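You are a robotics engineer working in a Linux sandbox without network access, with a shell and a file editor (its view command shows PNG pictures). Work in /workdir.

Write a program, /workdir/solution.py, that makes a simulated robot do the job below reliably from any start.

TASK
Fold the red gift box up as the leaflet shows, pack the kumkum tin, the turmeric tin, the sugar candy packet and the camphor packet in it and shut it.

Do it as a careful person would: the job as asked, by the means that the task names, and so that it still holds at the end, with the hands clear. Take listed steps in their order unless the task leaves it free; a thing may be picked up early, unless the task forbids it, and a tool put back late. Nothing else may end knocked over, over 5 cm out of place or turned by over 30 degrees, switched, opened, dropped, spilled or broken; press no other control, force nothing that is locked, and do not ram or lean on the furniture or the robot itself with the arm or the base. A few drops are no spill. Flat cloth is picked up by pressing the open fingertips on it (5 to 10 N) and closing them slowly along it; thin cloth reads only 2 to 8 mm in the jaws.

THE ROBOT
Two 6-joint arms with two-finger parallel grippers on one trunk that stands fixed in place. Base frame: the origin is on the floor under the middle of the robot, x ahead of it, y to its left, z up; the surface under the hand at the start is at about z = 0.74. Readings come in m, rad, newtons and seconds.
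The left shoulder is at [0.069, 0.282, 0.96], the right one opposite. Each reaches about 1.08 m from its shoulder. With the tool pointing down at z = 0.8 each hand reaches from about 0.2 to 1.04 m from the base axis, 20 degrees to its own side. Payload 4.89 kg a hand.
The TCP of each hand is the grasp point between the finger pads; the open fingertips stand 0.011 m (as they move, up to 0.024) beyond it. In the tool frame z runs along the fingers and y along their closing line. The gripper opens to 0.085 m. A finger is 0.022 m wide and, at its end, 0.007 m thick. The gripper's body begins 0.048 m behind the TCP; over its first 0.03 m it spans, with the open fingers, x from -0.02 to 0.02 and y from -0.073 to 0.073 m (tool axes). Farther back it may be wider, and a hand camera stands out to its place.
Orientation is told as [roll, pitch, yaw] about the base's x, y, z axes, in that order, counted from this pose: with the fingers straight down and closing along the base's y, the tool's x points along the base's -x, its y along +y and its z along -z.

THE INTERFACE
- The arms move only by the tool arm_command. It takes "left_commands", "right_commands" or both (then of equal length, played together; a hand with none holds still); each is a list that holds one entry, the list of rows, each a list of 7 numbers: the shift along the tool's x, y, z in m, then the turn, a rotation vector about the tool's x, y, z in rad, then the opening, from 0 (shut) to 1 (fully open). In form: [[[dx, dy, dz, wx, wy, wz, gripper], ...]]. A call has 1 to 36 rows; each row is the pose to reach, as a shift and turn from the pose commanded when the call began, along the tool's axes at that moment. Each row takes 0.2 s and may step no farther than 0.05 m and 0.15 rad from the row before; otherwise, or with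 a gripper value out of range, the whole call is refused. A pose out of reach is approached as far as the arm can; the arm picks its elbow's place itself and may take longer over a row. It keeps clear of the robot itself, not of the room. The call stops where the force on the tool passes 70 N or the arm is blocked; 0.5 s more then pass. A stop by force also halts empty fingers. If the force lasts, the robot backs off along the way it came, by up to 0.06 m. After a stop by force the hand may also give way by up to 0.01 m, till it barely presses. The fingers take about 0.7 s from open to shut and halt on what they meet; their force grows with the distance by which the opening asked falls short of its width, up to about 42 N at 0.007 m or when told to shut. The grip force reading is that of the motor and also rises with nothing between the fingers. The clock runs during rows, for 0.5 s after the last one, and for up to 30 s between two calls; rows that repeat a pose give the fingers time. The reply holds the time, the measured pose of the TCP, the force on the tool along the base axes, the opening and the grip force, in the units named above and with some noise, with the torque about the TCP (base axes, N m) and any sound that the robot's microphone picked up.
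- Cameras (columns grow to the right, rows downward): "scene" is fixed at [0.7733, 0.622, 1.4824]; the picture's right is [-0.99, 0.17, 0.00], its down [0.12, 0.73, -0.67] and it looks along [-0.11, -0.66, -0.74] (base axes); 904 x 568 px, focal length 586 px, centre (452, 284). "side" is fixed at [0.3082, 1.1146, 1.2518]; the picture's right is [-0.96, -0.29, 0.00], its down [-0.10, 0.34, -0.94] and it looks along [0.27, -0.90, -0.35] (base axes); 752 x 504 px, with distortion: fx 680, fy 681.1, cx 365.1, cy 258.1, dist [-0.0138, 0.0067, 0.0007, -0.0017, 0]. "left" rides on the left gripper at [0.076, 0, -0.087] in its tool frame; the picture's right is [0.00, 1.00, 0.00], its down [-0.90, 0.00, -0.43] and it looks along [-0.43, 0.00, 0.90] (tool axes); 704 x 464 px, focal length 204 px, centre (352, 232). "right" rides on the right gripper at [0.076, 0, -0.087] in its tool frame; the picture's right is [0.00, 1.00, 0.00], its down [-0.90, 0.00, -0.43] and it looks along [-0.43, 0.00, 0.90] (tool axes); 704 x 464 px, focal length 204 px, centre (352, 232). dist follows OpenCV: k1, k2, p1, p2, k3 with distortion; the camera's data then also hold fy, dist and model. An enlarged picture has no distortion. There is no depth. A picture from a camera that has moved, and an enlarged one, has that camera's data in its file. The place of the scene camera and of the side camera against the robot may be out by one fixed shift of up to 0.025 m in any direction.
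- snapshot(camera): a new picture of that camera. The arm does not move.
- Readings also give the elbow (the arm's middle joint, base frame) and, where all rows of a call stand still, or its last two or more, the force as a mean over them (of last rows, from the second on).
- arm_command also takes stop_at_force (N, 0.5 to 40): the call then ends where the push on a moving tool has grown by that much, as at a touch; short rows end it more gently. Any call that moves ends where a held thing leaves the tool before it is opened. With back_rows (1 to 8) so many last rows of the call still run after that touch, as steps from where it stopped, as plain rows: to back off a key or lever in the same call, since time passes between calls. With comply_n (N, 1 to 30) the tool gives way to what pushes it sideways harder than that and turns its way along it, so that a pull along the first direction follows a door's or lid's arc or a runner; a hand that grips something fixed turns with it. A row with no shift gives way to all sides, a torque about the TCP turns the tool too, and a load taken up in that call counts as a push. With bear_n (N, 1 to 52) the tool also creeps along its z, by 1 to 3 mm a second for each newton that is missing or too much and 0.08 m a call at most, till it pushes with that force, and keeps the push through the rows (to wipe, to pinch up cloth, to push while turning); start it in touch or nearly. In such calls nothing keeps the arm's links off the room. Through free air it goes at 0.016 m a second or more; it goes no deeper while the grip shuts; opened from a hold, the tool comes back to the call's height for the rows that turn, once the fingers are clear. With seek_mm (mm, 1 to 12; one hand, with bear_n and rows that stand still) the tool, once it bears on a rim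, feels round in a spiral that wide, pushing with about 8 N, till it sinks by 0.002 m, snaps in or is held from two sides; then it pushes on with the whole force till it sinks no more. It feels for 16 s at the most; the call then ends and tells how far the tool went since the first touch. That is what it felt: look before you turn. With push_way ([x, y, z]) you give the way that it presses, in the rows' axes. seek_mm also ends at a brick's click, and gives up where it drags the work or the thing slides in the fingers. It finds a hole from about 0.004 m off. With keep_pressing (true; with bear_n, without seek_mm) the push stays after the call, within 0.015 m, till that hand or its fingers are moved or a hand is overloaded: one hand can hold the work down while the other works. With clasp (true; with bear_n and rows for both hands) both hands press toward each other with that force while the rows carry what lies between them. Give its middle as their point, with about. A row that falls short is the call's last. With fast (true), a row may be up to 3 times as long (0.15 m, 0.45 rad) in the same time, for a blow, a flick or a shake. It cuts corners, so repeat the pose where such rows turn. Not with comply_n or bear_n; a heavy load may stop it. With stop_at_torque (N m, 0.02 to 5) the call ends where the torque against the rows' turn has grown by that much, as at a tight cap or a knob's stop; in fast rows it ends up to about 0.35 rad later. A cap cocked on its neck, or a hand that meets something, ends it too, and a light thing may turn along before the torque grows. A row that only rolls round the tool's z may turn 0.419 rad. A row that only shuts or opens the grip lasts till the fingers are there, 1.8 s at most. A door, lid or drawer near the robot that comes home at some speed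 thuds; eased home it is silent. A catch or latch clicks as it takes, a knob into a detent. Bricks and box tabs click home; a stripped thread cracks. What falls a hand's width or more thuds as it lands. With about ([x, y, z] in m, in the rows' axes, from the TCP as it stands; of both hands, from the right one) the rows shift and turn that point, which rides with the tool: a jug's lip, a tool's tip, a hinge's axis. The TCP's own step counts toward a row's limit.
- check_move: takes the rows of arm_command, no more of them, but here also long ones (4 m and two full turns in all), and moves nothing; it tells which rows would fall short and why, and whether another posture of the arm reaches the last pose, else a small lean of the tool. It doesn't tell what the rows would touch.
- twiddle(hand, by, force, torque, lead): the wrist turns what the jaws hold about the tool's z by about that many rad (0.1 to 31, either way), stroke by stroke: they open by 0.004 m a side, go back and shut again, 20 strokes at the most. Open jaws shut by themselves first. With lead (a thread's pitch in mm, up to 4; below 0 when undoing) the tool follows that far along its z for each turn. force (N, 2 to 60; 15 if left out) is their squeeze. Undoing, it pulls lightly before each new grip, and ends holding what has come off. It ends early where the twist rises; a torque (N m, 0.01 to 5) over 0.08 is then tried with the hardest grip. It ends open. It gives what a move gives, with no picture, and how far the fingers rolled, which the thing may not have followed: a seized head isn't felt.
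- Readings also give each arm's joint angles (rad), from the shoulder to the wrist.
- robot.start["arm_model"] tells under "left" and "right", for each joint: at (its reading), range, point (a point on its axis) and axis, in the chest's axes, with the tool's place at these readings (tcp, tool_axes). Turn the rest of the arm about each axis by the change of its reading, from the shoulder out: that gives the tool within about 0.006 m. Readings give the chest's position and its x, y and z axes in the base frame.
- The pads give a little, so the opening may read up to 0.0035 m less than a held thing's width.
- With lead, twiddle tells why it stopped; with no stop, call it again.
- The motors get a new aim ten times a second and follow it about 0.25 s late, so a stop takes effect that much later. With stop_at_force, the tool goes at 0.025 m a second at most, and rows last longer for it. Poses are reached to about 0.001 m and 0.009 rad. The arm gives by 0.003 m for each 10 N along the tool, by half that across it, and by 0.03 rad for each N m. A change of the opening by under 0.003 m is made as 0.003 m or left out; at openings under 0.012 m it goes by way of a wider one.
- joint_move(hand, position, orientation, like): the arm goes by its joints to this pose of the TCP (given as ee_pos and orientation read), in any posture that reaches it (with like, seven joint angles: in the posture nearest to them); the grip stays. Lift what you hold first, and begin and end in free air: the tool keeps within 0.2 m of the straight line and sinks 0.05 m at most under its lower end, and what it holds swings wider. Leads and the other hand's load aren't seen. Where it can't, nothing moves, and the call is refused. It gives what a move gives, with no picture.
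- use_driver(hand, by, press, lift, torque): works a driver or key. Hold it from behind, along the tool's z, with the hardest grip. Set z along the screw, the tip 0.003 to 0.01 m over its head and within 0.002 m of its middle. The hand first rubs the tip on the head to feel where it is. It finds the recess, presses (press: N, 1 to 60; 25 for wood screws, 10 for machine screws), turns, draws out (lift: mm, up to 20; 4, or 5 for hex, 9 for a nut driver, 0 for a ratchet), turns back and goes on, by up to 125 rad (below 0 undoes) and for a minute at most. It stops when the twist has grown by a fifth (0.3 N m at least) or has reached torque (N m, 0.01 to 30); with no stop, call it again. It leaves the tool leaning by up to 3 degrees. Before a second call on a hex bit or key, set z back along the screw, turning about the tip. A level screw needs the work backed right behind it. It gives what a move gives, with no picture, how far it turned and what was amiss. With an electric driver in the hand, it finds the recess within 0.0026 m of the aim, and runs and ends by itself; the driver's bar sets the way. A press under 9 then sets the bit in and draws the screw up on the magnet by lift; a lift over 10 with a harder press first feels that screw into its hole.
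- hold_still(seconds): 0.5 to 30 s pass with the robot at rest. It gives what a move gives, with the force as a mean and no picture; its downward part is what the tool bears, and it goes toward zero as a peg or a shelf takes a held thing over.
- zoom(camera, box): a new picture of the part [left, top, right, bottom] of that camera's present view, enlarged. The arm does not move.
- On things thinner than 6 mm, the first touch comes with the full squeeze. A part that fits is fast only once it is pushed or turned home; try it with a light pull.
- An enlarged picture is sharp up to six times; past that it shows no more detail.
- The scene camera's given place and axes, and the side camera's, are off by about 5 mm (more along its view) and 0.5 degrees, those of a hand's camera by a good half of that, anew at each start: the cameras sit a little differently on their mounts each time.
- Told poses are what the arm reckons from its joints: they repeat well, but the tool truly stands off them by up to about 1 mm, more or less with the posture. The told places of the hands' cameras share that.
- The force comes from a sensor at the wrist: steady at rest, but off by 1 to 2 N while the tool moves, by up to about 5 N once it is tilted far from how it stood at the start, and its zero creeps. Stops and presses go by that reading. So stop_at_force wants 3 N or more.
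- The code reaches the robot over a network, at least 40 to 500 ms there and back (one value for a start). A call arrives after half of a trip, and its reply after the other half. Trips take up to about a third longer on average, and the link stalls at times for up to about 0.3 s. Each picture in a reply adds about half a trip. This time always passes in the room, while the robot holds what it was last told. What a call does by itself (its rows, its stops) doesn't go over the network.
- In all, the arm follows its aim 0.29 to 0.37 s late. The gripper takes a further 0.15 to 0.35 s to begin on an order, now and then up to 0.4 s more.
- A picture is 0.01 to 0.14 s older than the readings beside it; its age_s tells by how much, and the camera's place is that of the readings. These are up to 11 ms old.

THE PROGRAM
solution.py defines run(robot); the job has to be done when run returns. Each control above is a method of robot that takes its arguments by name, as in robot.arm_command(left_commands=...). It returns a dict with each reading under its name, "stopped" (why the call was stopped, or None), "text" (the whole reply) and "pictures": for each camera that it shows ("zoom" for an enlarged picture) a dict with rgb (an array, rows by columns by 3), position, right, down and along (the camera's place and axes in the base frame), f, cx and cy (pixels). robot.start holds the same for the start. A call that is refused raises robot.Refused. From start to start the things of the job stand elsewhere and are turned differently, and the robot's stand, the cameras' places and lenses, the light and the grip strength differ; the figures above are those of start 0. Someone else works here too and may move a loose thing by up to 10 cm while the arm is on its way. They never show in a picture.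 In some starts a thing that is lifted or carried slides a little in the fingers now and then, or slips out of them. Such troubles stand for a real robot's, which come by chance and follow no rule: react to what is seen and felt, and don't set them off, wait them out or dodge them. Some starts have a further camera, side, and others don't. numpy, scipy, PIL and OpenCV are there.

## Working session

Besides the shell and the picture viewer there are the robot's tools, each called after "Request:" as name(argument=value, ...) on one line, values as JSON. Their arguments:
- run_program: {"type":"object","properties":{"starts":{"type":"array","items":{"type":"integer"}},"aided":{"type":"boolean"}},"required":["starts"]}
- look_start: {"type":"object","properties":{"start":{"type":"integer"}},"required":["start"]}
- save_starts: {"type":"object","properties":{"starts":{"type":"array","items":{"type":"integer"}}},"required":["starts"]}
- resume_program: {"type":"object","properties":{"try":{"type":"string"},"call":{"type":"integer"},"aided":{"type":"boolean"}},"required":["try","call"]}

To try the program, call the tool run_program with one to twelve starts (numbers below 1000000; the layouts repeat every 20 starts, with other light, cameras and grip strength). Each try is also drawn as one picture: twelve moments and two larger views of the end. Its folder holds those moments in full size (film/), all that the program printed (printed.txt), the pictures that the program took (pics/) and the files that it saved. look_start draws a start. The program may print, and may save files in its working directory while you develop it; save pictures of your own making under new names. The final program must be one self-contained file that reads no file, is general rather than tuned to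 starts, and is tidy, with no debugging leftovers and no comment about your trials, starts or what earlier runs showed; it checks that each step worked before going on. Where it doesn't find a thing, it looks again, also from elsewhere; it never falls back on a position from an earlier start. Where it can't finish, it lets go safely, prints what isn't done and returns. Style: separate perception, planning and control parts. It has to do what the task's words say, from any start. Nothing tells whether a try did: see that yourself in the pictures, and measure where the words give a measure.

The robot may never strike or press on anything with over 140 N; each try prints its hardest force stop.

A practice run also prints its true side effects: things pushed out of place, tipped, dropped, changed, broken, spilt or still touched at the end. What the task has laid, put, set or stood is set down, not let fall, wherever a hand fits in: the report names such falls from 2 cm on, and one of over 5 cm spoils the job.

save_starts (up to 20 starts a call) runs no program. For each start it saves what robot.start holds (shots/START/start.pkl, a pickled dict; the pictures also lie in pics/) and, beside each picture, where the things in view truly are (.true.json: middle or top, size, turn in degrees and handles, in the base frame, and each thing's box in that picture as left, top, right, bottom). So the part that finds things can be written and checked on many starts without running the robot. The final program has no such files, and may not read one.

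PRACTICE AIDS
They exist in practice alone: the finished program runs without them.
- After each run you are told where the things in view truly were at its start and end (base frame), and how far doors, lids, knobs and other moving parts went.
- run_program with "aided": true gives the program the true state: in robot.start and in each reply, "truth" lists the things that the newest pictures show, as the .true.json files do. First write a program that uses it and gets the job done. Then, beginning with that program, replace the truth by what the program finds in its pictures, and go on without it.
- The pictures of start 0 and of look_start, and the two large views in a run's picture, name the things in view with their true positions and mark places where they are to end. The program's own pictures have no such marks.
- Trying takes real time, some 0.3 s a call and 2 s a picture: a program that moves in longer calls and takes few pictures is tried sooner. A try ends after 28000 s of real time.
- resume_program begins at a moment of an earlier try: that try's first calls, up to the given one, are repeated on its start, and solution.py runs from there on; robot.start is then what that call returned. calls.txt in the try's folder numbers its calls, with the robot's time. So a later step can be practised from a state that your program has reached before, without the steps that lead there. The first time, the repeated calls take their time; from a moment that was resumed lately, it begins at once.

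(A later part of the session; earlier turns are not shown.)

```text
truly, at the start (base frame, m): red gift box middle [0.721, 0.127, 0.741], turned 147.0 degrees; kumkum tin middle [0.549, 0.358, 0.752], turned -55.0 degrees; red gift box inside top [0.718, 0.124, 0.743], turned 147.0 degrees; turmeric tin middle [0.774, 0.337, 0.752], turned -82.0 degrees; sugar candy packet middle [0.494, -0.334, 0.752], turned 161.0 degrees; camphor packet middle [0.541, -0.21, 0.751], turned -175.0 degrees; red gift box right inner wall middle [0.567, 0.225, 0.741], turned to 0.0 degrees (shut 90.0, open 0.0); red gift box right wall top middle [0.593, 0.209, 0.741], turned to 0.0 degrees (shut 90.0, open 0.0); red gift box right outer wall middle [0.619, 0.192, 0.741], turned to -0.0 degrees (shut 90.0, open 0.0); red gift box right front ear middle [0.669, 0.258, 0.741], turned to -0.0 degrees (shut 90.0, open 0.0); red gift box right back ear middle [0.579, 0.119, 0.741], turned to 0.0 degrees (shut 90.0, open 0.0); red gift box tuck flap middle [0.588, -0.08, 0.741], turned to -0.0 degrees (shut 90.0, open 0.0); red gift box front wall middle [0.766, 0.197, 0.741], turned to 0.0 degrees (shut 90.0, open 0.0); red gift box right lid wing middle [0.544, 0.041, 0.741], turned to 0.0 degrees (shut 90.0, open 0.0); red gift box lid middle [0.631, -0.013, 0.741], turned to -0.0 degrees (shut 90.0, open 0.0); red gift box back wall middle [0.675, 0.056, 0.741], turned to -0.0 degrees (shut 90.0, open 0.0)
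truly, at the end (base frame, m): red gift box middle [0.522, 0.037, 0.741], turned -89.0 degrees; kumkum tin middle [0.499, 0.041, 0.755], turned -50.0 degrees; red gift box inside top [0.526, 0.037, 0.743], turned -89.0 degrees; turmeric tin middle [0.548, 0.042, 0.755], turned -75.0 degrees; sugar candy packet middle [0.516, -0.013, 0.755], turned -179.0 degrees; camphor packet middle [0.513, 0.09, 0.754], turned -178.0 degrees; red gift box right wall top middle [0.524, -0.053, 0.797], turned to 88.8 degrees (shut 90.0, open 0.0); red gift box left wall top middle [0.52, 0.127, 0.797], turned to 89.7 degrees (shut 90.0, open 0.0); red gift box right front ear middle [0.492, -0.054, 0.768], turned to 89.5 degrees (shut 90.0, open 0.0); red gift box left front ear middle [0.488, 0.127, 0.768], turned to 89.5 degrees (shut 90.0, open 0.0); red gift box right outer wall middle [0.524, -0.056, 0.769], turned to 89.5 degrees (shut 90.0, open 0.0); red gift box left outer wall middle [0.52, 0.131, 0.769], turned to 89.5 degrees (shut 90.0, open 0.0); red gift box right lid wing middle [0.523, -0.045, 0.775], turned to 89.9 degrees (shut 90.0, open 0.0); red gift box left lid wing middle [0.52, 0.119, 0.775], turned to 90.2 degrees (shut 90.0, open 0.0); red gift box right inner wall middle [0.524, -0.049, 0.77], turned to 90.5 degrees (shut 90.0, open 0.0); red gift box left inner wall middle [0.52, 0.123, 0.77], turned to 89.5 degrees (shut 90.0, open 0.0)
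truly, parts that move: red gift box right inner wall turns from 90 (shut) to 0 (open) degrees: 0 at the start, 0 to 108.1 on the way, 90.5 at the end; red gift box right wall top turns from 90 (shut) to 0 (open) degrees: 0 at the start, 0 to 98.6 on the way, 88.8 at the end; red gift box right outer wall turns from 90 (shut) to 0 (open) degrees: -0 at the start, -0 to 90.4 on the way, 89.5 at the end; red gift box right front ear turns from 90 (shut) to 0 (open) degrees: -0 at the start, -69.8 to 155.9 on the way, 89.5 at the end; red gift box right back ear turns from 90 (shut) to 0 (open) degrees: 0 at the start, -73.2 to 153.7 on the way, 89.5 at the end; red gift box tuck flap turns from 90 (shut) to 0 (open) degrees: -0 at the start, -0 to 103.2 on the way, 88.9 at the end; red gift box front wall turns from 90 (shut) to 0 (open) degrees: 0 at the start, 0 to 158.2 on the way, 89.4 at the end; red gift box right lid wing turns from 90 (shut) to 0 (open) degrees: 0 at the start, 0 to 156.2 on the way, 89.9 at the end
The box is folded, packed and shut.

start 81: the program ran to its end; ended at 781 s after 370 calls; force stops 0; side effects: none; picture: runs/062_start81/film.png
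truly, at the start (base frame, m): red gift box middle [0.602, -0.115, 0.741], turned -29.0 degrees; kumkum tin middle [0.464, 0.101, 0.752], turned 82.0 degrees; red gift box inside top [0.604, -0.112, 0.743], turned -29.0 degrees; turmeric tin middle [0.549, 0.193, 0.752], turned -101.0 degrees; sugar candy packet middle [0.689, -0.398, 0.752], turned -158.0 degrees; camphor packet middle [0.511, -0.415, 0.751], turned 54.0 degrees; red gift box tuck flap middle [0.721, 0.099, 0.741], turned to -0.0 degrees (shut 90.0, open 0.0); red gift box left lid wing middle [0.594, 0.081, 0.741], turned to 0.0 degrees (shut 90.0, open 0.0); red gift box lid middle [0.683, 0.03, 0.741], turned to -0.0 degrees (shut 90.0, open 0.0); red gift box right front ear middle [0.662, -0.244, 0.741], turned to -0.0 degrees (shut 90.0, open 0.0); red gift box left back ear middle [0.542, 0.013, 0.741], turned to 0.0 degrees (shut 90.0, open 0.0); red gift box back wall middle [0.643, -0.042, 0.741], turned to -0.0 degrees (shut 90.0, open 0.0); red gift box right lid wing middle [0.772, -0.019, 0.741], turned to 0.0 degrees (shut 90.0, open 0.0); red gift box right inner wall middle [0.761, -0.204, 0.741], turned to 0.0 degrees (shut 90.0, open 0.0); red gift box right wall top middle [0.734, -0.189, 0.741], turned to 0.0 degrees (shut 90.0, open 0.0); red gift box front wall middle [0.561, -0.189, 0.741], turned to 0.0 degrees (shut 90.0, open 0.0)
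truly, at the end (base frame, m): red gift box middle [0.534, -0.002, 0.741], turned -90.0 degrees; kumkum tin middle [0.511, 0.004, 0.755], turned 142.0 degrees; red gift box inside top [0.538, -0.002, 0.743], turned -90.0 degrees; turmeric tin middle [0.559, 0.004, 0.755], turned -65.0 degrees; sugar candy packet middle [0.535, -0.051, 0.755], turned 179.0 degrees; camphor packet middle [0.528, 0.055, 0.754], turned 2.0 degrees; red gift box right wall top middle [0.534, -0.092, 0.797], turned to 88.2 degrees (shut 90.0, open 0.0); red gift box left wall top middle [0.535, 0.088, 0.797], turned to 87.3 degrees (shut 90.0, open 0.0); red gift box right front ear middle [0.502, -0.092, 0.768], turned to 89.5 degrees (shut 90.0, open 0.0); red gift box left front ear middle [0.503, 0.088, 0.768], turned to 89.5 degrees (shut 90.0, open 0.0); red gift box right outer wall middle [0.534, -0.096, 0.769], turned to 89.5 degrees (shut 90.0, open 0.0); red gift box left outer wall middle [0.535, 0.091, 0.769], turned to 89.5 degrees (shut 90.0, open 0.0); red gift box right lid wing middle [0.534, -0.084, 0.775], turned to 90.3 degrees (shut 90.0, open 0.0); red gift box left lid wing middle [0.534, 0.08, 0.775], turned to 90.7 degrees (shut 90.0, open 0.0); red gift box right inner wall middle [0.534, -0.088, 0.77], turned to 91.0 degrees (shut 90.0, open 0.0); red gift box left inner wall middle [0.535, 0.084, 0.77], turned to 91.9 degrees (shut 90.0, open 0.0)
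truly, parts that move: red gift box tuck flap turns from 90 (shut) to 0 (open) degrees: -0 at the start, -0 to 107.7 on the way, 89.2 at the end; red gift box left lid wing turns from 90 (shut) to 0 (open) degrees: 0 at the start, 0 to 157.7 on the way, 90.7 at the end; red gift box lid turns from 90 (shut) to 0 (open) degrees: -0 at the start, -10 to 90.3 on the way, 90.3 at the end; red gift box right front ear turns from 90 (shut) to 0 (open) degrees: -0 at the start, -71.2 to 158.3 on the way, 89.5 at the end; red gift box left back ear turns from 90 (shut) to 0 (open) degrees: 0 at the start, -73.2 to 153.8 on the way, 89.5 at the end; red gift box back wall turns from 90 (shut) to 0 (open) degrees: -0 at the start, -0 to 160.9 on the way, 91.1 at the end; red gift box right lid wing turns from 90 (shut) to 0 (open) degrees: 0 at the start, 0 to 157 on the way, 90.3 at the end; red gift box right inner wall turns from 90 (shut) to 0 (open) degrees: 0 at the start, 0 to 109.6 on the way, 91 at the end
The box is folded, packed and shut.

start 82: the program ran to its end; ended at 711 s after 416 calls; force stops 0; side effects: none; picture: runs/062_start82/film.png
truly, at the start (base frame, m): red gift box middle [0.53, 0.025, 0.741], turned -107.0 degrees; kumkum tin middle [0.506, 0.32, 0.752], turned -39.0 degrees; red gift box inside top [0.534, 0.024, 0.743], turned -107.0 degrees; turmeric tin middle [0.809, 0.155, 0.752], turned 91.0 degrees; sugar candy packet middle [0.582, -0.348, 0.752], turned 104.0 degrees; camphor packet middle [0.655, -0.213, 0.751], turned 29.0 degrees; red gift box left inner wall middle [0.582, 0.2, 0.741], turned to 0.0 degrees (shut 90.0, open 0.0); red gift box left wall top middle [0.574, 0.171, 0.741], turned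 to 0.0 degrees (shut 90.0, open 0.0); red gift box left outer wall middle [0.565, 0.141, 0.741], turned to -0.0 degrees (shut 90.0, open 0.0); red gift box left front ear middle [0.484, 0.159, 0.741], turned to -0.0 degrees (shut 90.0, open 0.0); red gift box left back ear middle [0.642, 0.112, 0.741], turned to 0.0 degrees (shut 90.0, open 0.0); red gift box right lid wing middle [0.662, -0.12, 0.741], turned to 0.0 degrees (shut 90.0, open 0.0); red gift box right back ear middle [0.577, -0.108, 0.741], turned to 0.0 degrees (shut 90.0, open 0.0); red gift box front wall middle [0.45, 0.049, 0.741], turned to 0.0 degrees (shut 90.0, open 0.0); red gift box left lid wing middle [0.72, 0.075, 0.741], turned to 0.0 degrees (shut 90.0, open 0.0); red gift box back wall middle [0.611, 0.001, 0.741], turned to -0.0 degrees (shut 90.0, open 0.0)
truly, at the end (base frame, m): red gift box middle [0.522, 0.037, 0.741], turned -90.0 degrees; kumkum tin middle [0.498, 0.042, 0.755], turned -26.0 degrees; red gift box inside top [0.526, 0.037, 0.743], turned -90.0 degrees; turmeric tin middle [0.547, 0.042, 0.755], turned 100.0 degrees; sugar candy packet middle [0.519, -0.015, 0.755], turned -180.0 degrees; camphor packet middle [0.515, 0.093, 0.754], turned 2.0 degrees; red gift box left lid wing middle [0.559, 0.119, 0.853], turned to 89.9 degrees (shut 90.0, open 0.0); red gift box left wall top middle [0.522, 0.127, 0.797], turned to 88.6 degrees (shut 90.0, open 0.0); red gift box left front ear middle [0.49, 0.127, 0.768], turned to 89.5 degrees (shut 90.0, open 0.0); red gift box left outer wall middle [0.522, 0.13, 0.769], turned to 89.5 degrees (shut 90.0, open 0.0); red gift box right lid wing middle [0.559, -0.046, 0.853], turned to 88.4 degrees (shut 90.0, open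 0.0); red gift box left inner wall middle [0.522, 0.123, 0.77], turned to 90.7 degrees (shut 90.0, open 0.0); red gift box left back ear middle [0.553, 0.127, 0.768], turned to 89.5 degrees (shut 90.0, open 0.0); red gift box tuck flap middle [0.562, 0.037, 0.923], turned to 47.2 degrees (shut 90.0, open 0.0); red gift box right wall top middle [0.522, -0.054, 0.796], turned to 91.5 degrees (shut 90.0, open 0.0); red gift box lid middle [0.579, 0.037, 0.851], turned to -1.3 degrees (shut 90.0, open 0.0)
truly, parts that move: red gift box left inner wall turns from 90 (shut) to 0 (open) degrees: 0 at the start, 0 to 109.5 on the way, 90.7 at the end; red gift box left wall top turns from 90 (shut) to 0 (open) degrees: 0 at the start, 0 to 98.9 on the way, 88.6 at the end; red gift box left outer wall turns from 90 (shut) to 0 (open) degrees: -0 at the start, -0.2 to 90.4 on the way, 89.5 at the end; red gift box left front ear turns from 90 (shut) to 0 (open) degrees: -0 at the start, -68.5 to 159.4 on the way, 89.5 at the end; red gift box left back ear turns from 90 (shut) to 0 (open) degrees: 0 at the start, -70.6 to 152.7 on the way, 89.5 at the end; red gift box right lid wing turns from 90 (shut) to 0 (open) degrees: 0 at the start, 0 to 155.2 on the way, 88.4 at the end; red gift box right back ear turns from 90 (shut) to 0 (open) degrees: 0 at the start, -70.6 to 153.7 on the way, 89.5 at the end; red gift box front wall turns from 90 (shut) to 0 (open) degrees: 0 at the start, 0 to 157.8 on the way, 89.6 at the end
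Trying to lay the blank out: stopped in row 6 (left hand): the held thing left the tool; the commanded pose is now the measured one.
Trying to shut the lid: the flap doesn't go in.
Trying to shut the lid: the flap doesn't go in.
Trying to shut the lid: the flap doesn't go in.
Trying to shut the lid: the flap doesn't go in.
Not done: shut the lid.

start 83: the program ran to its end; ended at 602 s after 341 calls; force stops 0; side effects: none; picture: runs/062_start83/film.png
truly, at the start (base frame, m): red gift box middle [0.614, 0.017, 0.741], turned -111.0 degrees; kumkum tin middle [0.712, 0.276, 0.752], turned 1.0 degrees; red gift box inside top [0.617, 0.015, 0.743], turned -111.0 degrees; turmeric tin middle [0.918, 0.048, 0.752], turned 50.0 degrees; sugar candy packet middle [0.563, -0.407, 0.752], turned -74.0 degrees; camphor packet middle [0.755, -0.225, 0.751], turned 100.0 degrees; red gift box right lid wing middle [0.732, -0.14, 0.741], turned to 0.0 degrees (shut 90.0, open 0.0); red gift box right back ear middle [0.649, -0.12, 0.741], turned to 0.0 degrees (shut 90.0, open 0.0); red gift box right inner wall middle [0.547, -0.153, 0.741], turned to 0.0 degrees (shut 90.0, open 0.0); red gift box right wall top middle [0.558, -0.125, 0.741], turned to 0.0 degrees (shut 90.0, open 0.0); red gift box left inner wall middle [0.68, 0.186, 0.741], turned to 0.0 degrees (shut 90.0, open 0.0); red gift box right outer wall middle [0.569, -0.096, 0.741], turned to -0.0 degrees (shut 90.0, open 0.0); red gift box left wall top middle [0.669, 0.158, 0.741], turned to 0.0 degrees (shut 90.0, open 0.0); red gift box left outer wall middle [0.658, 0.129, 0.741], turned to -0.0 degrees (shut 90.0, open 0.0); red gift box left front ear middle [0.579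, 0.154, 0.741], turned to -0.0 degrees (shut 90.0, open 0.0); red gift box lid middle [0.769, -0.044, 0.741], turned to -0.0 degrees (shut 90.0, open 0.0)
truly, at the end (base frame, m): red gift box middle [0.57, 0.001, 0.741], turned -89.0 degrees; kumkum tin middle [0.547, 0.008, 0.755], turned 18.0 degrees; red gift box inside top [0.574, 0.001, 0.743], turned -89.0 degrees; turmeric tin middle [0.595, 0.008, 0.755], turned 78.0 degrees; sugar candy packet middle [0.569, -0.048, 0.755], turned 1.0 degrees; camphor packet middle [0.563, 0.06, 0.754], turned 0.0 degrees; red gift box right wall top middle [0.572, -0.089, 0.797], turned to 89.4 degrees (shut 90.0, open 0.0); red gift box left wall top middle [0.569, 0.091, 0.796], turned to 91.9 degrees (shut 90.0, open 0.0); red gift box right front ear middle [0.54, -0.089, 0.768], turned to 89.5 degrees (shut 90.0, open 0.0); red gift box left front ear middle [0.537, 0.091, 0.768], turned to 89.5 degrees (shut 90.0, open 0.0); red gift box right outer wall middle [0.572, -0.092, 0.769], turned to 89.5 degrees (shut 90.0, open 0.0); red gift box left outer wall middle [0.569, 0.095, 0.769], turned to 89.5 degrees (shut 90.0, open 0.0); red gift box right lid wing middle [0.572, -0.081, 0.775], turned to 89.6 degrees (shut 90.0, open 0.0); red gift box left lid wing middle [0.569, 0.084, 0.775], turned to 88.8 degrees (shut 90.0, open 0.0); red gift box right inner wall middle [0.572, -0.085, 0.77], turned to 89.9 degrees (shut 90.0, open 0.0); red gift box left inner wall middle [0.569, 0.088, 0.769], turned to 87.3 degrees (shut 90.0, open 0.0)
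truly, parts that move: red gift box right lid wing turns from 90 (shut) to 0 (open) degrees: 0 at the start, 0 to 157.4 on the way, 89.6 at the end; red gift box right back ear turns from 90 (shut) to 0 (open) degrees: 0 at the start, -70.2 to 156.4 on the way, 89.5 at the end; red gift box right inner wall turns from 90 (shut) to 0 (open) degrees: 0 at the start, 0 to 109.9 on the way, 89.9 at the end; red gift box right wall top turns from 90 (shut) to 0 (open) degrees: 0 at the start, 0 to 99.2 on the way, 89.4 at the end; red gift box left inner wall turns from 90 (shut) to 0 (open) degrees: 0 at the start, 0 to 110.1 on the way, 87.3 at the end; red gift box right outer wall turns from 90 (shut) to 0 (open) degrees: -0 at the start, -0.1 to 90.4 on the way, 89.5 at the end; red gift box left wall top turns from 90 (shut) to 0 (open) degrees: 0 at the start, 0 to 99.2 on the way, 91.9 at the end; red gift box left outer wall turns from 90 (shut) to 0 (open) degrees: -0 at the start, -0.1 to 90.4 on the way, 89.5 at the end
The box is folded, packed and shut.
```

```bash
cd /workdir; ls runs/062_start75; tail -5 runs/062_start75/calls.txt | cut -c1-250; grep -n -i "stop" runs/062_start75/calls.txt | cut -c1-220 | tail -20; echo; grep -n -i "stop" runs/062_start82/calls.txt | cut -c1-220 | tail -12; ls runs/062_start82/pics | tail -30
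```

```text
calls.txt
film
film.png
pics
printed.txt
solution.py
409 678.8 s arm_command
410 681.6 s arm_command
411 683.9 s arm_command
412 686.9 s arm_command
413 690.4 s arm_command

397_zoom.json
397_zoom.png
400_right.json
400_right.png
405_right.json
405_right.png
415_left.json
415_left.png
416_right.json
416_right.png
419_right.json
419_right.png
429_left.json
429_left.png
430_right.json
430_right.png
433_right.json
433_right.png
443_left.json
443_left.png
444_right.json
444_right.png
447_right.json
447_right.png
456_left.json
456_left.png
457_right.json
457_right.png
461_right.json
461_right.png
```

```bash
cd /workdir; cat dev/see.py
```

```text
# ---------------------------------------------------------------- the things

CARD = 3.0
HALF_X, HALF_Y, WALL = 93.3, 56.3, 55.3
LID, FLAP, SIDE = 109.4, 49.0, 115.2


def both_halves(*corners):
    return [*corners, *[(-x, y) for x, y in reversed(corners)]]


def blank_panels():
    """name: (parent, a point on the crease, its axis, outline), as they lie in the flat blank."""
    panels = {
        "floor": (None, (0, 0), (1, 0), both_halves((93.3, -56.3), (93.3, 56.3))),
        "front": ("floor", (0, -56.3), (-1, 0), both_halves((9, -111.3), (90, -111.3), (90, -56.3))),
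        "back": ("floor", (0, 56.3), (1, 0), both_halves((90, 56.3), (90, 111.6))),
        "lid": ("back", (0, 111.6), (1, 0), both_halves((82, 111.6), (82, 221))),
        "flap": ("lid", (0, 221), (1, 0), both_halves((77.5, 221), (77.5, 250), (72, 264), (57, 270))),
    }
    ear = [(90, 58.8), (138, 58.8), (138, 94.3), (117, 107.8), (90, 109.8)]
    wing = [(82, 114), (92, 117), (102, 124), (115, 140), (128, 162), (128, 198), (82, 214)]
    for side, s in (("right", 1), ("left", -1)):
        for name, parent, outline in (
                ("front ear", "front", [(x, -y) for x, y in ear]), ("back ear", "back", ear), ("wing", "lid", wing),
                ("outer", "floor", [(93.3, -57), (148.3, -57), (148.3, 57), (93.3, 57)]),
                ("top", f"{side} outer", [(148.3, -53.5), (155.2, -53.5), (155.2, 53.5), (148.3, 53.5)]),
                ("inner", f"{side} top", [(155.2, -53.5), (208.5, -51), (208.5, 51), (155.2, 53.5)])):
            panels[f"{side} {name}"] = (parent, (s * outline[0][0], 0), (0, -s), [(s * x, y) for x, y in outline])
    return panels


PANELS = blank_panels()
MOST = {"front": 95, "lid": 90, "left outer": 90, "right outer": 90}      # angles past which creases can't come to rest


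def box_faces(state, eye=None):
    """The panels' outlines in the base frame; state holds x, y, yaw and the creases' angles.
    With eye, each is the face of the card that is seen from there."""
    poses, faces = {None: (spin(0, 0, state["yaw"]), np.array([state["x"], state["y"], TABLE + CARD / 2]))}, {}
    for name, (parent, point, axis, outline) in PANELS.items():
        axes, origin = poses[parent]
        fold, point = spin(*(state.get(name, 0.0) * np.array([*axis, 0]))), np.array([*point, 0])
        axes, origin = poses[name] = axes @ fold, origin + axes @ (point - fold @ point)
        faces[name] = np.array(outline) @ axes[:, :2].T + origin
        if eye is not None:
            faces[name] += axes[:, 2] * np.sign((eye - origin) @ axes[:, 2]) * CARD / 2
    return faces


class Table(NamedTuple):
    """The x of the table's near edge, and the y of its right end, where it stands against a wall."""
    edge: float
    end: float


class Item(NamedTuple):
    name: str
    colour: str
    length: float
    width: float
    height: float

    @property
    def round(self):
        return self.length == self.width

    def faces(self, state, eye=None):
        rim = np.array([(cos(a), sin(a)) for a in range(0, 360, 15)] if self.round else
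                       [(1, 1), (-1, 1), (-1, -1), (1, -1)]) * [self.length / 2, self.width / 2]
        rim = rim @ turn2(state["yaw"]).T + [state["x"], state["y"]]
        foot, top = (np.c_[rim, np.full(len(rim), TABLE + state.get("z", 0.0) + z)] for z in (0, self.height))
        faces = {i: np.array([foot[i - 1], foot[i], top[i], top[i - 1]]) for i in range(len(rim))}
        return {"top": top, **faces}

    def top(self, state, eye=None):
        return {"top": self.faces(state)["top"]}

    def footprint(self, state):
        rim = self.faces(state)["top"][:, :2]
        return np.linspace(rim, np.roll(rim, 1, 0), 9).reshape(-1, 2)


SUGAR = Item("sugar candy packet", "white", 75, 48, 24)
CAMPHOR = Item("camphor packet", "green", 52, 38, 22)
KUMKUM = Item("kumkum tin", "crimson", 43, 43, 24)
TURMERIC = Item("turmeric tin", "yellow", 43, 43, 24)
ITEMS = (SUGAR, CAMPHOR, KUMKUM, TURMERIC)


# ---------------------------------------------------------------- perception

MOUNT = ("right", "down", "along", "pitch", "pan", "roll")
GRID = 3.0
GRID_X, GRID_Y = np.arange(120, 1200, GRID), np.arange(-690, 750, GRID)


def without_print(colour):
    return cv2.morphologyEx(colour, cv2.MORPH_CLOSE, cv2.getStructuringElement(cv2.MORPH_ELLIPSE, (9, 9)))


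class View:
    """A picture of a hand's camera, sorted into colours."""

    def __init__(self, hand, picture):
        self.hand = hand
        self.place = 1000 * np.array(picture["position"])
        self.axes = np.array([picture["right"], picture["down"], picture["along"]])
        self.f, self.centre = picture["f"], np.array([picture["cx"], picture["cy"]]) - 0.5
        r, g, b = cv2.split(cv2.GaussianBlur(picture["rgb"].astype(np.float32), (0, 0), 0.7))
        self.shape = r.shape
        warm = (r - b > 0.25 * r) & (g - b > 0.25 * (r - b)) & (g - b < 0.5 * (r - b))
        light = np.median(r[warm]) if warm.any() else 130.0
        pale, hue = (b - 0.62 * r) / (r + 10), (g - b) / (np.abs(r - b) + 8)
        brown = np.median(hue[warm]) if warm.any() else 0.32
        self.colours = {name: np.clip(5 * score, -1, 1) for name, score in {
            "red": (0.67 * r - 2 * g + b - 3) / (r + 10),
            "crimson": np.minimum(2.4 * (0.62 * brown - hue), 2 * (r - 1.2 * g - 3) / (r + 10)),
            "yellow": np.minimum(g - 0.55 * r - 0.45 * b - 2, r - 0.95 * g) * 2 / (r + 10),
            "green": (g - 0.98 * r - 2) / (g + 10),
            "white": np.minimum(pale, (b - 0.7 * light) / light),
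            "wood": np.minimum.reduce([-pale + 0.12, (2 * g - b - 0.67 * r) / (r + 10),
                                       (0.55 * r + 0.45 * b - g) * 2 / (r + 10)]),
        }.items()}
        self.colours.update(crimson=without_print(self.colours["crimson"]), gold=np.clip(hue, 0, 0.6), blue=b)
        self.ratios = (g + 1) / (r + 3), (b + 1) / (g + 2)
        dark = (np.maximum(r, g) < 0.62 * light) & (np.abs(r - g) < 0.16 * r + 2) & (b > 0.55 * r)
        dark = cv2.morphologyEx(dark.astype(np.uint8), cv2.MORPH_OPEN, np.ones((7, 7)))
        self.hidden = cv2.dilate(dark, np.ones((9, 9))).astype(np.float32)

    def project(self, points, state):
        """Pixels of base points; state holds how the camera sits off its told place."""
        mount = [state.get((self.hand, part), 0.0) for part in MOUNT]
        seen = ((points - self.place) @ self.axes.T - mount[:3]) @ spin(*mount[3:])
        return self.centre + self.f * seen[..., :2] / np.maximum(seen[..., 2:], 1.0)

    def sample(self, image, pixels, outside):
        return cv2.remap(image, pixels.astype(np.float32), None, cv2.INTER_LINEAR, borderValue=outside)

    def silhouette(self, faces, state):
        mask = np.zeros(self.shape, np.float32)
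        for face in faces.values():
            cv2.fillPoly(mask, [np.int32(np.clip(self.project(face, state), -3e4, 3e4) * 16)], 1, shift=4)
        return mask

    def behind(self, faces, state):
        """This view without what the faces cover."""
        view = copy.copy(self)
        view.hidden = np.maximum(self.hidden, cv2.dilate(self.silhouette(faces, state), np.ones((5, 5))))
        return view

    def into_box(self, box, mounts):
        """This view of the box's inside alone, with the colours as they look in the red light there."""
        view, (green, blue) = copy.copy(self), self.ratios
        rim = {"rim": np.array([(*Frame(box["x"], box["y"], box["yaw"]).point(x, y), TABLE + CARD + WALL)
                                for x, y in both_halves((84, -54), (84, 54))])}
        view.hidden = 1 - cv2.erode(self.silhouette(rim, mounts), np.ones((5, 5)))
        view.colours = {**self.colours, **{name: without_print(np.clip(8 * score, -1, 1)) for name, score in {
            "white": np.minimum.reduce([green - 0.55, blue - 0.55, 1.05 - green]),
            "yellow": np.minimum(green - 0.35, 0.4 - blue),
            "green": green - 0.95}.items()}}
        return view

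    def whitened(self, faces, state):
        """This view with white taken to be as bright as the faces are."""
        view, blue = copy.copy(self), self.colours["blue"]
        bright = blue[self.silhouette(faces, state) > 0]
        if len(bright):
            view.colours = {"white": np.clip(5 * (blue / np.float32(np.percentile(bright, 60) + 1) - 0.72), -1, 1)}
        return view


def top_view(views, mounts, colour, height, xs=GRID_X, ys=GRID_Y):
    """How much each grid cell at that height has the colour: 1 to -1, and 0 where it isn't seen."""
    cells = np.stack(np.broadcast_arrays(xs[:, None], ys, TABLE + height), -1)
    total, count = 0, 0
    for view in views:
        pixels = view.project(cells, mounts)
        seen = 1 - view.sample(view.hidden, pixels, 1)
        total, count = total + seen * view.sample(view.colours[colour], pixels, 0), count + seen
    return total / np.maximum(count, 1)


def search(chart, faces, turns, margin):
    """The place and turn at which the faces best cover the chart's colour, with none around them."""
    best = (-2.0, None)
    for yaw in turns:
        outlines = [face[:, 1::-1] / GRID for face in faces({"x": 0, "y": 0, "yaw": yaw}).values()]
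        half = int(max(np.abs(outline).max() for outline in outlines) + margin / GRID + 2)
        inside = np.zeros((2 * half + 1,) * 2, np.uint8)
        for outline in outlines:
            cv2.fillPoly(inside, [np.int32((outline + half) * 16)], 1, shift=4)
        around = (cv2.distanceTransform(1 - inside, cv2.DIST_L2, 3) <= margin / GRID) & (inside == 0)
        match = cv2.filter2D(chart, -1, np.float32(inside / inside.sum() - around / around.sum()) / 2,
                             borderType=cv2.BORDER_CONSTANT)
        i, j = np.unravel_index(match.argmax(), match.shape)
        if match[i, j] > best[0]:
            best = (float(match[i, j]), {"x": GRID_X[i], "y": GRID_Y[j], "yaw": float(yaw)})
    return best


def sweep(views, faces, colour, guess, choices):
    """Tries the values that choices lists for each entry in turn, and keeps those that cover most of the colour.
    What the views don't tell stays as guessed."""
    evidence = [view.colours[colour] * (1 - view.hidden) for view in views]

    def cover(state):
        return sum(cv2.mean(seen * view.silhouette(faces(state, view.place), state))[0]
                   for view, seen in zip(views, evidence))

    state = dict(guess)
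    for name, values in choices:
        scores = np.array([cover({**state, name: value}) for value in values])
        state[name] = float(values[np.argmax(scores / (abs(scores.max()) + 1e-9) - 4e-5 * np.abs(values - guess[name]))])
    return state


def find_ring(views, mounts, near, height, reach):
    """How clear the gold ring on the kumkum tin's lid is, and its place, within reach of a place."""
    steps = np.arange(-reach - 22.0, reach + 23.0)
    gold = top_view(views, mounts, "gold", height, near["x"] + steps, near["y"] + steps)
    i, j = np.mgrid[-22:23, -22:23]
    radius, sector = np.hypot(i, j), (np.arctan2(i, j) * 3 / math.pi + 6).astype(int) % 6
    ring, field = np.exp(-((radius - 18.3) / 1.2) ** 2), (radius > 11) & (radius < 15.5)

    def mean(image, weights):
        return cv2.filter2D(image, -1, np.float32(weights / weights.sum()))[22:-22, 22:-22]

    lines = cv2.morphologyEx(gold, cv2.MORPH_TOPHAT, cv2.getStructuringElement(cv2.MORPH_ELLIPSE, (9, 9)))
    contrast = np.sort([mean(lines, ring * (sector == k)) - mean(lines, field * (sector == k)) for k in range(6)], 0)
    match = contrast[1:4].mean(0) - np.maximum(mean(gold, field) - 0.28, 0)
    i, j = np.unravel_index(match.argmax(), match.shape)
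    return float(match[i, j]), {"x": near["x"] + i - reach, "y": near["y"] + j - reach, "yaw": 0.0}


class Outline:
    """Points on the border of a model as one view shows it, and where the colour really ends there."""

    def __init__(self, view, faces, state, colour, span):
        self.view, self.faces = view, faces
        shapes = faces(state, view.place)
        mask = view.silhouette(shapes, state)
        self.unit = max(1.0, 0.8 * view.f / np.linalg.norm(np.vstack(list(shapes.values())).mean(0) - view.place))
        first, second, share, names, offset = [], [], [], [], 0
        for name, shape in shapes.items():
            pixels = view.project(shape, state)
            for i in range(len(shape)):
                n = int(np.clip(np.linalg.norm(pixels[i] - pixels[i - 1]) / 3, 1, 40))
                first += [offset + i] * n
                second += [offset + (i - 1) % len(shape)] * n
                share += list((np.arange(n) + 0.5) / n)
                names += [name] * n
            offset += len(shape)
        self.first, self.second, self.share = np.array(first), np.array(second), np.array(share)[:, None]
        corners = view.project(np.vstack(list(shapes.values())), state)
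        normal = (corners[self.first] - corners[self.second])[:, ::-1] * [1, -1]
        normal /= np.linalg.norm(normal, axis=1, keepdims=True) + 1e-9
        pixels = self.pixels(state)

        def across(image, steps, outside=0):
            return view.sample(image, pixels[:, None] + normal[:, None] * np.array(steps)[:, None], outside)

        normal *= np.sign(across(mask, [-2.0]) - across(mask, [2.0]))
        steps = np.arange(-span * self.unit, span * self.unit + 0.1, 0.5)
        border = (across(mask, [1.5, 2.5, 4.0]).max(1) < 0.5) & (across(mask, [-1.5, -3.0]).min(1) > 0.5)
        keep = border & (across(view.hidden, steps, 1).max(1) < 0.5)
        profile = across(view.colours[colour], steps)
        last = np.cumsum(profile, 1).argmax(1).clip(0, len(steps) - 2)
        before, after = (profile[np.arange(len(last)), last + i] for i in (0, 1))
        self.found = ((before > 0) & (after <= 0))[keep]
        edge = steps[last] + 0.5 * before / np.maximum(before - after, 1e-6)
        self.edge, self.normal = (pixels + normal * edge[:, None])[keep], normal[keep]
        self.first, self.second, self.share = self.first[keep], self.second[keep], self.share[keep]
        self.names = np.array(names, object)[keep]

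    def pixels(self, state):
        corners = np.vstack(list(self.faces(state, self.view.place).values()))
        return self.view.project(corners[self.first] * self.share + corners[self.second] * (1 - self.share), state)

    def misses(self, state):
        miss = ((self.pixels(state) - self.edge) * self.normal).sum(1) / self.unit + state.get("blur", 0.0)
        return np.where(self.found, miss, 99.0)


def fit(views, faces, colour, guess, spread, spans=(14, 9, 5, 4)):
    """Adjusts the entries of guess that spread names till the model's border lies on the colour's.
    Returns the state, and for each face whether its border points were met."""
    spread = {**spread, "blur": 0.5}
    names, scale = list(spread), np.array(list(spread.values()), float)
    start = np.array([guess.get(name, 0.0) for name in names])
    values = start.copy()

    def state(values):
        return {**guess, **dict(zip(names, values))}

    def misses(values):
        return np.concatenate([outline.misses(state(values)) for outline in outlines])

    for span in spans:
        outlines = [Outline(view, faces, state(values), colour, span) for view in views]
        miss, origin = misses(values), values
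        slope = np.array([(misses(values + 0.02 * step) - miss) / 0.02 for step in np.diag(scale)]).T
        for _ in range(6):
            weight = 0.3 / (1 + ((miss + slope @ ((values - origin) / scale)) / (span / 5)) ** 2)
            values = origin - scale * np.linalg.solve((slope.T * weight) @ slope + np.eye(len(scale)),
                                                      (slope.T * weight) @ miss + (origin - start) / scale)
    result = state(values)
    del result["blur"]
    return result, Support(np.concatenate([outline.names for outline in outlines]), np.abs(misses(values)) < 1.5)


class Support(NamedTuple):
    names: np.ndarray
    met: np.ndarray

    def share(self, *faces):
        """The part of the faces' visible border (of all, if none is named) that the picture bears out."""
        met = self.met[[name in faces for name in self.names]] if faces and len(self.met) else self.met
        return met.sum() / max(len(met), 8)


class Eyes:
    """Finds the things with the two hand cameras."""

    def __init__(self, robot):
        self.robot = robot
        self.mounts = {}

    def view(self, hand):
        return View(hand, self.robot.snapshot(camera=hand)["pictures"][hand])

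    def closer(self, view, near, radius):
        """An enlarged picture of a place, from a camera that still stands as in view."""
        around = np.array([near["x"], near["y"], TABLE + 15]) + radius * np.vstack([view.axes[:2], -view.axes[:2]])
        pixels = np.clip(view.project(around, self.mounts), 0, view.shape[::-1]).astype(int)
        if np.ptp(pixels, axis=0).min() < 16:
            return view
        picture = self.robot.zoom(camera=view.hand, box=[*pixels.min(0).tolist(), *pixels.max(0).tolist()])
        return View(view.hand, picture["pictures"]["zoom"])

    def find_blank(self, views):
        """The flat blank, or None. Its outline also tells how the cameras sit on the hands."""
        score, guess = search(top_view(views, self.mounts, "red", CARD), box_faces, range(0, 360, 5), 20)
        mounts = {(hand, part): size for hand in HANDS for part, size in zip(MOUNT, (2.5, 2.5, 2.5, 0.3, 0.3, 0.3))}
        state, support = fit(views, box_faces, "red", guess, {"x": 20, "y": 20, "yaw": 5, **mounts})
        if score < 0.5 or support.share() < 0.65:
            return None
        self.mounts = {name: state[name] for name in mounts}
        return self._own(state)

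    def table(self, views, box):
        """Where the wood of the table ends; or None."""
        views = [view.behind(box_faces(box), self.mounts) for view in views]
        wood = top_view(views, self.mounts, "wood", 0)
        near = wood[GRID_X < box["x"] + 30][:, np.abs(GRID_Y) < 480]
        step = np.where(near[4:] * near[:-4] != 0, near[4:] - near[:-4], 0).sum(1)
        i = 3 + step[3:-4].argmax()
        edge = float(np.average(GRID_X[i - 1:i + 6], weights=step[i - 3:i + 4].clip(1e-6)))
        rows = np.abs(GRID_X - edge - 200) < 180
        blue = top_view(views, self.mounts, "blue", 0)[rows]
        across = (wood[rows] - 0.8 * (blue > 1.8 * np.median(blue[blue > 0])))[:, GRID_Y < -450].sum(0)
        return Table(edge, float(GRID_Y[np.cumsum(across).argmin()])) if step[i] > 100 else None

    def box(self, views, last, creases=()):
        """The box near where it was last, with the named creases measured anew; or None."""
        state = {**self.mounts, **last}
        place = [(name, last[name] + np.arange(-half, half + 1, step))
                 for name, half, step in (("x", 120, 8), ("y", 120, 8), ("yaw", 45, 5))]
        angles = [(name, np.minimum(last.get(name, 0.0) + np.arange(-135, 91, 7.5), MOST.get(name, 180)))
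                  for name in creases]
        for choices in (angles, 2 * place + angles + place):
            guess = sweep(views, box_faces, "red", {**dict.fromkeys(creases, 0.0), **state}, choices)
            spread = {"x": 6, "y": 6, "yaw": 2, **dict.fromkeys(creases, 4),
                      **{name: 2 for name in ("front", "back", "lid") if last.get(name) and name not in creases}}
            if last.get("back") and "lid" not in spread:
                spread["lid"] = 3
            found, support = fit(views, box_faces, "red", guess, spread, spans=(8, 5, 4, 3))
            if support.share() > 0.55:
                return self._own(found)
        return None

    def item(self, item, views, near, reach=20):
        """The item, measured near a place; or None."""
        if item is KUMKUM:
            score, state = find_ring(views, self.mounts, near, near.get("z", 0.0) + item.height, reach)
            return {**near, **state} if score > 0.075 else None
        guess, faces = {**self.mounts, **near}, item.faces
        if item.colour == "white":
            # White card in the shade looks like anything else, so only the top is used.
            views, faces = [view.whitened(item.top(near), guess) for view in views], item.top
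        state, support = fit(views, faces, item.colour, guess, {"x": 8, "y": 8, "yaw": 8}, spans=(9, 5, 4, 3))
        return self._own(state) if support.share() > 0.45 else None

    def find_item(self, item, views, box, table):
        """The item anywhere on the table beside the box; or None."""
        views = [view.behind(box_faces(box), self.mounts) for view in views]
        colour = top_view(views, self.mounts, item.colour, 0.8 * item.height)
        wood = top_view(views, self.mounts, "wood", 0)
        chart = np.float32(np.where(colour > -0.6, colour + 0.6, -np.clip(wood + 0.3, -0.5, 1)) * (colour != 0))
        chart[(np.abs(GRID_X[:, None] - table.edge - 300) > 300) | (GRID_Y < table.end)] = 0
        for _ in range(4):
            score, guess = search(chart, item.faces, [0] if item.round else range(0, 180, 15), 18)
            if score < 0.55:
                return None
            state = guess if item is KUMKUM else self.item(item, views, guess)
            if state:
                return state
            chart[np.hypot(GRID_X[:, None] - guess["x"], GRID_Y - guess["y"]) < 50] = 0
        return None

    def packed(self, item, views, box):
        """The item on the floor of the open box; or None."""
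        views = [view.into_box(box, self.mounts) for view in views]
        if item is KUMKUM:
            return self.item(item, views, {"x": box["x"], "y": box["y"], "z": CARD}, 70)
        chart = top_view(views, self.mounts, item.colour, CARD + item.height)
        score, guess = search(chart, item.top, [0] if item.round else range(0, 180, 6), 8)
        if score < 0.42:
            return None
        guess["z"] = CARD
        return self.item(item, views, guess) or guess

    @staticmethod
    def _own(state):
        return {name: float(value) for name, value in state.items() if isinstance(name, str)}
```

```bash
cd /workdir; cat tmp/replay.py; cat dev/dbg.py
```

```text
"""replay recorded Eyes calls: python3 tmp/replay.py 'runs/046*' method[,method] [-v]"""
import sys,time,glob,pickle,json,os
for f in ('core','see','plan'): exec(open(f'/workdir/dev/{f}.py').read())
np.set_printoptions(precision=1,suppress=True,linewidth=200)
SH = {'front': 'f', 'back': 'b', 'lid': 'lid', 'flap': 'tuck'}
for _s in ('left', 'right'):
    for _k, _v in {'front ear': 'fe', 'back ear': 'be', 'outer': 'o', 'top': 't', 'inner': 'i', 'wing': 'w'}.items(): SH[f'{_s} {_k}'] = _s[0] + _v
IT={i.name:i for i in ITEMS}; _idx={}
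def picture(d,tag):
    if d not in _idx: _idx[d]=[(f,json.load(open(f))) for f in sorted(glob.glob(d+'/pics/*.json')) if 'true' not in f]
    c=[(f,j) for f,j in _idx[d] if abs(j['f']-tag[1])<.5 and np.abs(np.array(j['position'])-tag[3]).max()<3e-4]
    for f,j in c:
        rgb=cv2.imread(f[:-4]+'png')[...,::-1]
        if int(rgb[::16,::16].sum())==tag[4]: return {**j,'rgb':np.ascontiguousarray(rgb),'file':f}
    raise KeyError(tag)
def args(d,r):
    out=[]
    for k,x in r['a']:
        if k=='views':
            V=[]
            for t in x: p=picture(d,t); v=View(t[0],p); v.rgb=p['rgb']; v.file=p['file']; V.append(v)
            out.append(V)
        elif k=='table' or r['m']=='find_item' and isinstance(x,float): out.append(Table(*x) if k=='table' else Table(x,-690))
        else: out.append(IT[x] if k=='item' else {IT[n]:s for n,s in x.items()} if k=='packed' else x)
    return out
def overlay(v,faces,st,k=1.5):
    im=cv2.resize(v.rgb[...,::-1],None,fx=k,fy=k,interpolation=cv2.INTER_CUBIC)
    for f in faces(st,v.place).values(): cv2.polylines(im,[np.int32((v.project(f,st)*k+(k-1)/2)*16)],True,(255,255,0),1,cv2.LINE_AA,4)
    return im
def records(pat,methods):
    for d in sorted(glob.glob(pat)):
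        if os.path.exists(d+'/records.pkl'):
            for r in pickle.load(open(d+'/records.pkl','rb')):
                if r['m'] in methods: yield d,r
def tstate(t): return {'x':t['centre'][0]*1000,'y':t['centre'][1]*1000,'yaw':t['yaw']}
def judge(d,r):
    a=args(d,r); E=Eyes(None); E.mounts=r['mounts']; E.share=0; t0=time.time(); o=getattr(E,r['m'].replace('table_edge','table'))(*a); dt=time.time()-t0
    tag=f"{d[5:]}[{r['n']}] {r['m']} {E.share:.2f} {getattr(E,'score',0):.2f}"
    if r['m'].startswith('table'): return 50,f'{tag} {o}'
    name=a[0].name if isinstance(a[0],Item) else 'red gift box'
    if not o: return 99,f'{tag} {name[:3]} None'
    if name not in r['truth']: return 0,f'{tag} {name[:3]} {o}'
    t=tstate(r['truth'][name]); b=Frame(*tstate(r['truth']['red gift box']).values()); e=b.local(place_of(o))-b.local(place_of(t))
    dy=0 if name.endswith('tin') else wrap(o['yaw']-t['yaw'],180); bad=max(np.abs(e).max(),abs(dy)*(2 if name[0]=='r' else .5)); s=''
    if r['m']=='box':
        for n in (a[2] if len(a)>2 else ()): s+=f" {SH[n]}={o[n]:.0f}({r['ang'].get(SH[n],0):.0f})"; bad=max(bad,abs(o[n]-r['ang'].get(SH[n],0))/4)
        s=' '+''.join(v.hand[0] for v in a[1-1])+s
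    return bad,f'{tag} {name[:3]} {e} {dy:.1f}{s} {dt:.1f}s'
if __name__=='__main__':
    from multiprocessing import Pool
    lim=float(sys.argv[3]) if len(sys.argv)>3 else 2.5; cv2.setNumThreads(1)
    R=list(records(sys.argv[1],sys.argv[2].split(',')))
    if len(sys.argv)>4: R=[(d,r) for d,r in R if eval(sys.argv[4])]
    with Pool(2) as p: res=p.starmap(judge,R)
    for bad,s in res:
        if bad>=lim: print(s)
    b=np.array([x[0] for x in res]); print(len(b),'cases; error quantiles',np.quantile(b,[.5,.9,.99]),'none',(b==99).sum())

np.set_printoptions(precision=1, suppress=True, linewidth=170)
SHORT = {'front wall': 'f', 'back wall': 'b', 'lid': 'lid', 'tuck flap': 'tuck'}
for _s in ('left', 'right'):
    for _k, _v in {'front ear': 'fe', 'back ear': 'be', 'outer wall': 'o', 'wall top': 't', 'inner wall': 'i', 'lid wing': 'w'}.items(): SHORT[f'{_s} {_k}'] = _s[0] + _v
class Spy:
    def __init__(s, robot):
        s.r = robot; s.start = robot.start; s.Refused = robot.Refused; s.n = 0; s.truth = {}; s.ang = {}; s.shown = {}; s.note(robot.start)
    def note(s, r):
        for t in r.get('truth') or []:
            n = t['name'].replace('red gift box ', ''); s.truth[n] = t
            if n in SHORT: s.ang[SHORT[n]] = t['now']
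    def __getattr__(s, name):
        def call(**k):
            r = getattr(s.r, name)(**k); s.n += 1; s.note(r); open('texts.txt', 'a').write(f'--- {s.n} {name}\n' + r.get('text', '') + '\n')
            if r.get('stopped') and 'as much as was asked' not in r['stopped']: pass
            for l in r.get('text', '').split('\n'):
                if 'sound' in l.lower() or 'heard' in l.lower(): log('  SOUND', s.n, l[:120])
            return r
        return call
    def box(s):
        b = s.truth['red gift box']; return Frame(b['centre'][0] * 1000, b['centre'][1] * 1000, b['yaw'])
def say(A, tag, *hands):
    s = A.robot; b = s.box(); o = f'[{s.n}] {A.reply["time_s"]:.0f}s {tag}'
    for h in hands:
        m = A.measured(h); F = A.force(h); e = np.linalg.norm(np.array(m[:3]) - A.key[h][:3])
        o += f' {h[0]}:{np.r_[b.local(m[:2]), m.z - TABLE]} e{e:.1f}/{np.degrees(Rotation.from_matrix(m.axes().T @ A.key[h].axes()).magnitude()):.1f} F{np.r_[F[:2] @ turn2(b.yaw), F[2]]} w{A.width(h):.0f}'
    ch = {k: v for k, v in s.ang.items() if abs(v - s.shown.get(k, 0)) > .9}; s.shown.update(ch)
    t = s.truth['red gift box']; bb = (t['centre'], t['yaw'], t['tilt'])
    if bb != s.shown.get('box'): o += f' box{bb}'; s.shown['box'] = bb
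    print(o, ' '.join(f'{k}={v:.0f}' for k, v in ch.items()))
import json
class DevArms(Arms):
    log = {}
    def dump(s):
        s.log[s.robot.n] = {h: [float(v) for v in k] for h, k in s.key.items()}; json.dump(s.log, open('keys.json', 'w'))
    def _play(s, *a):
        r = super()._play(*a); s.dump(); return r
    def wait(s, t):
        super().wait(t); s.dump()
def resume(robot, **w):
    A = DevArms(Spy(robot)); A.robot.n = RESUME.get('n', 0)
    if 'keys' in RESUME:
        A.key = {h: Key(*k) for h, k in RESUME['keys'].items()}; return A
    for h in HANDS:
        A.key[h] = A.key[h].but(w=w.get(h + '_w', A.key[h].w if A.key[h].w > 3 else 0), cam=w.get(h, -180)); A.key[h] = A.measured(h)
    return A
def shot(A, cam, P=None, half=120):
    """zoomed picture round a base-frame point"""
    pic = A.robot.start['pictures'].get(cam) if cam in ('scene', 'side') else None
    if pic is None: pic = A.robot.snapshot(camera=cam)['pictures'][cam]
    if P is None: return pic
    d = np.array(P) / 1000 - pic['position']; z = d @ pic['along']; u = pic['cx'] + pic['f'] * (d @ pic['right']) / z; v = pic['cy'] + pic['f'] * (d @ pic['down']) / z
    H, W = pic['rgb'].shape[:2]; r = half / 1000 * pic['f'] / z
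    return A.robot.zoom(camera=cam, box=[int(max(0, u - r)), int(max(0, v - r * H / W)), int(min(W, u + r)), int(min(H, v + r * H / W))])
def chk(A, h, k):
    o, ax = A.key[h].tcp(), A.key[h].axes()
    t = A.robot.check_move(**{h + '_commands': [[[*(ax.T @ (k.tcp() - o) / 1000).tolist(), *Rotation.from_matrix(ax.T @ k.axes()).as_rotvec().tolist(), k.w / STROKE]]]})['text']
    return '.' if 'every row is in reach' in t else t
```

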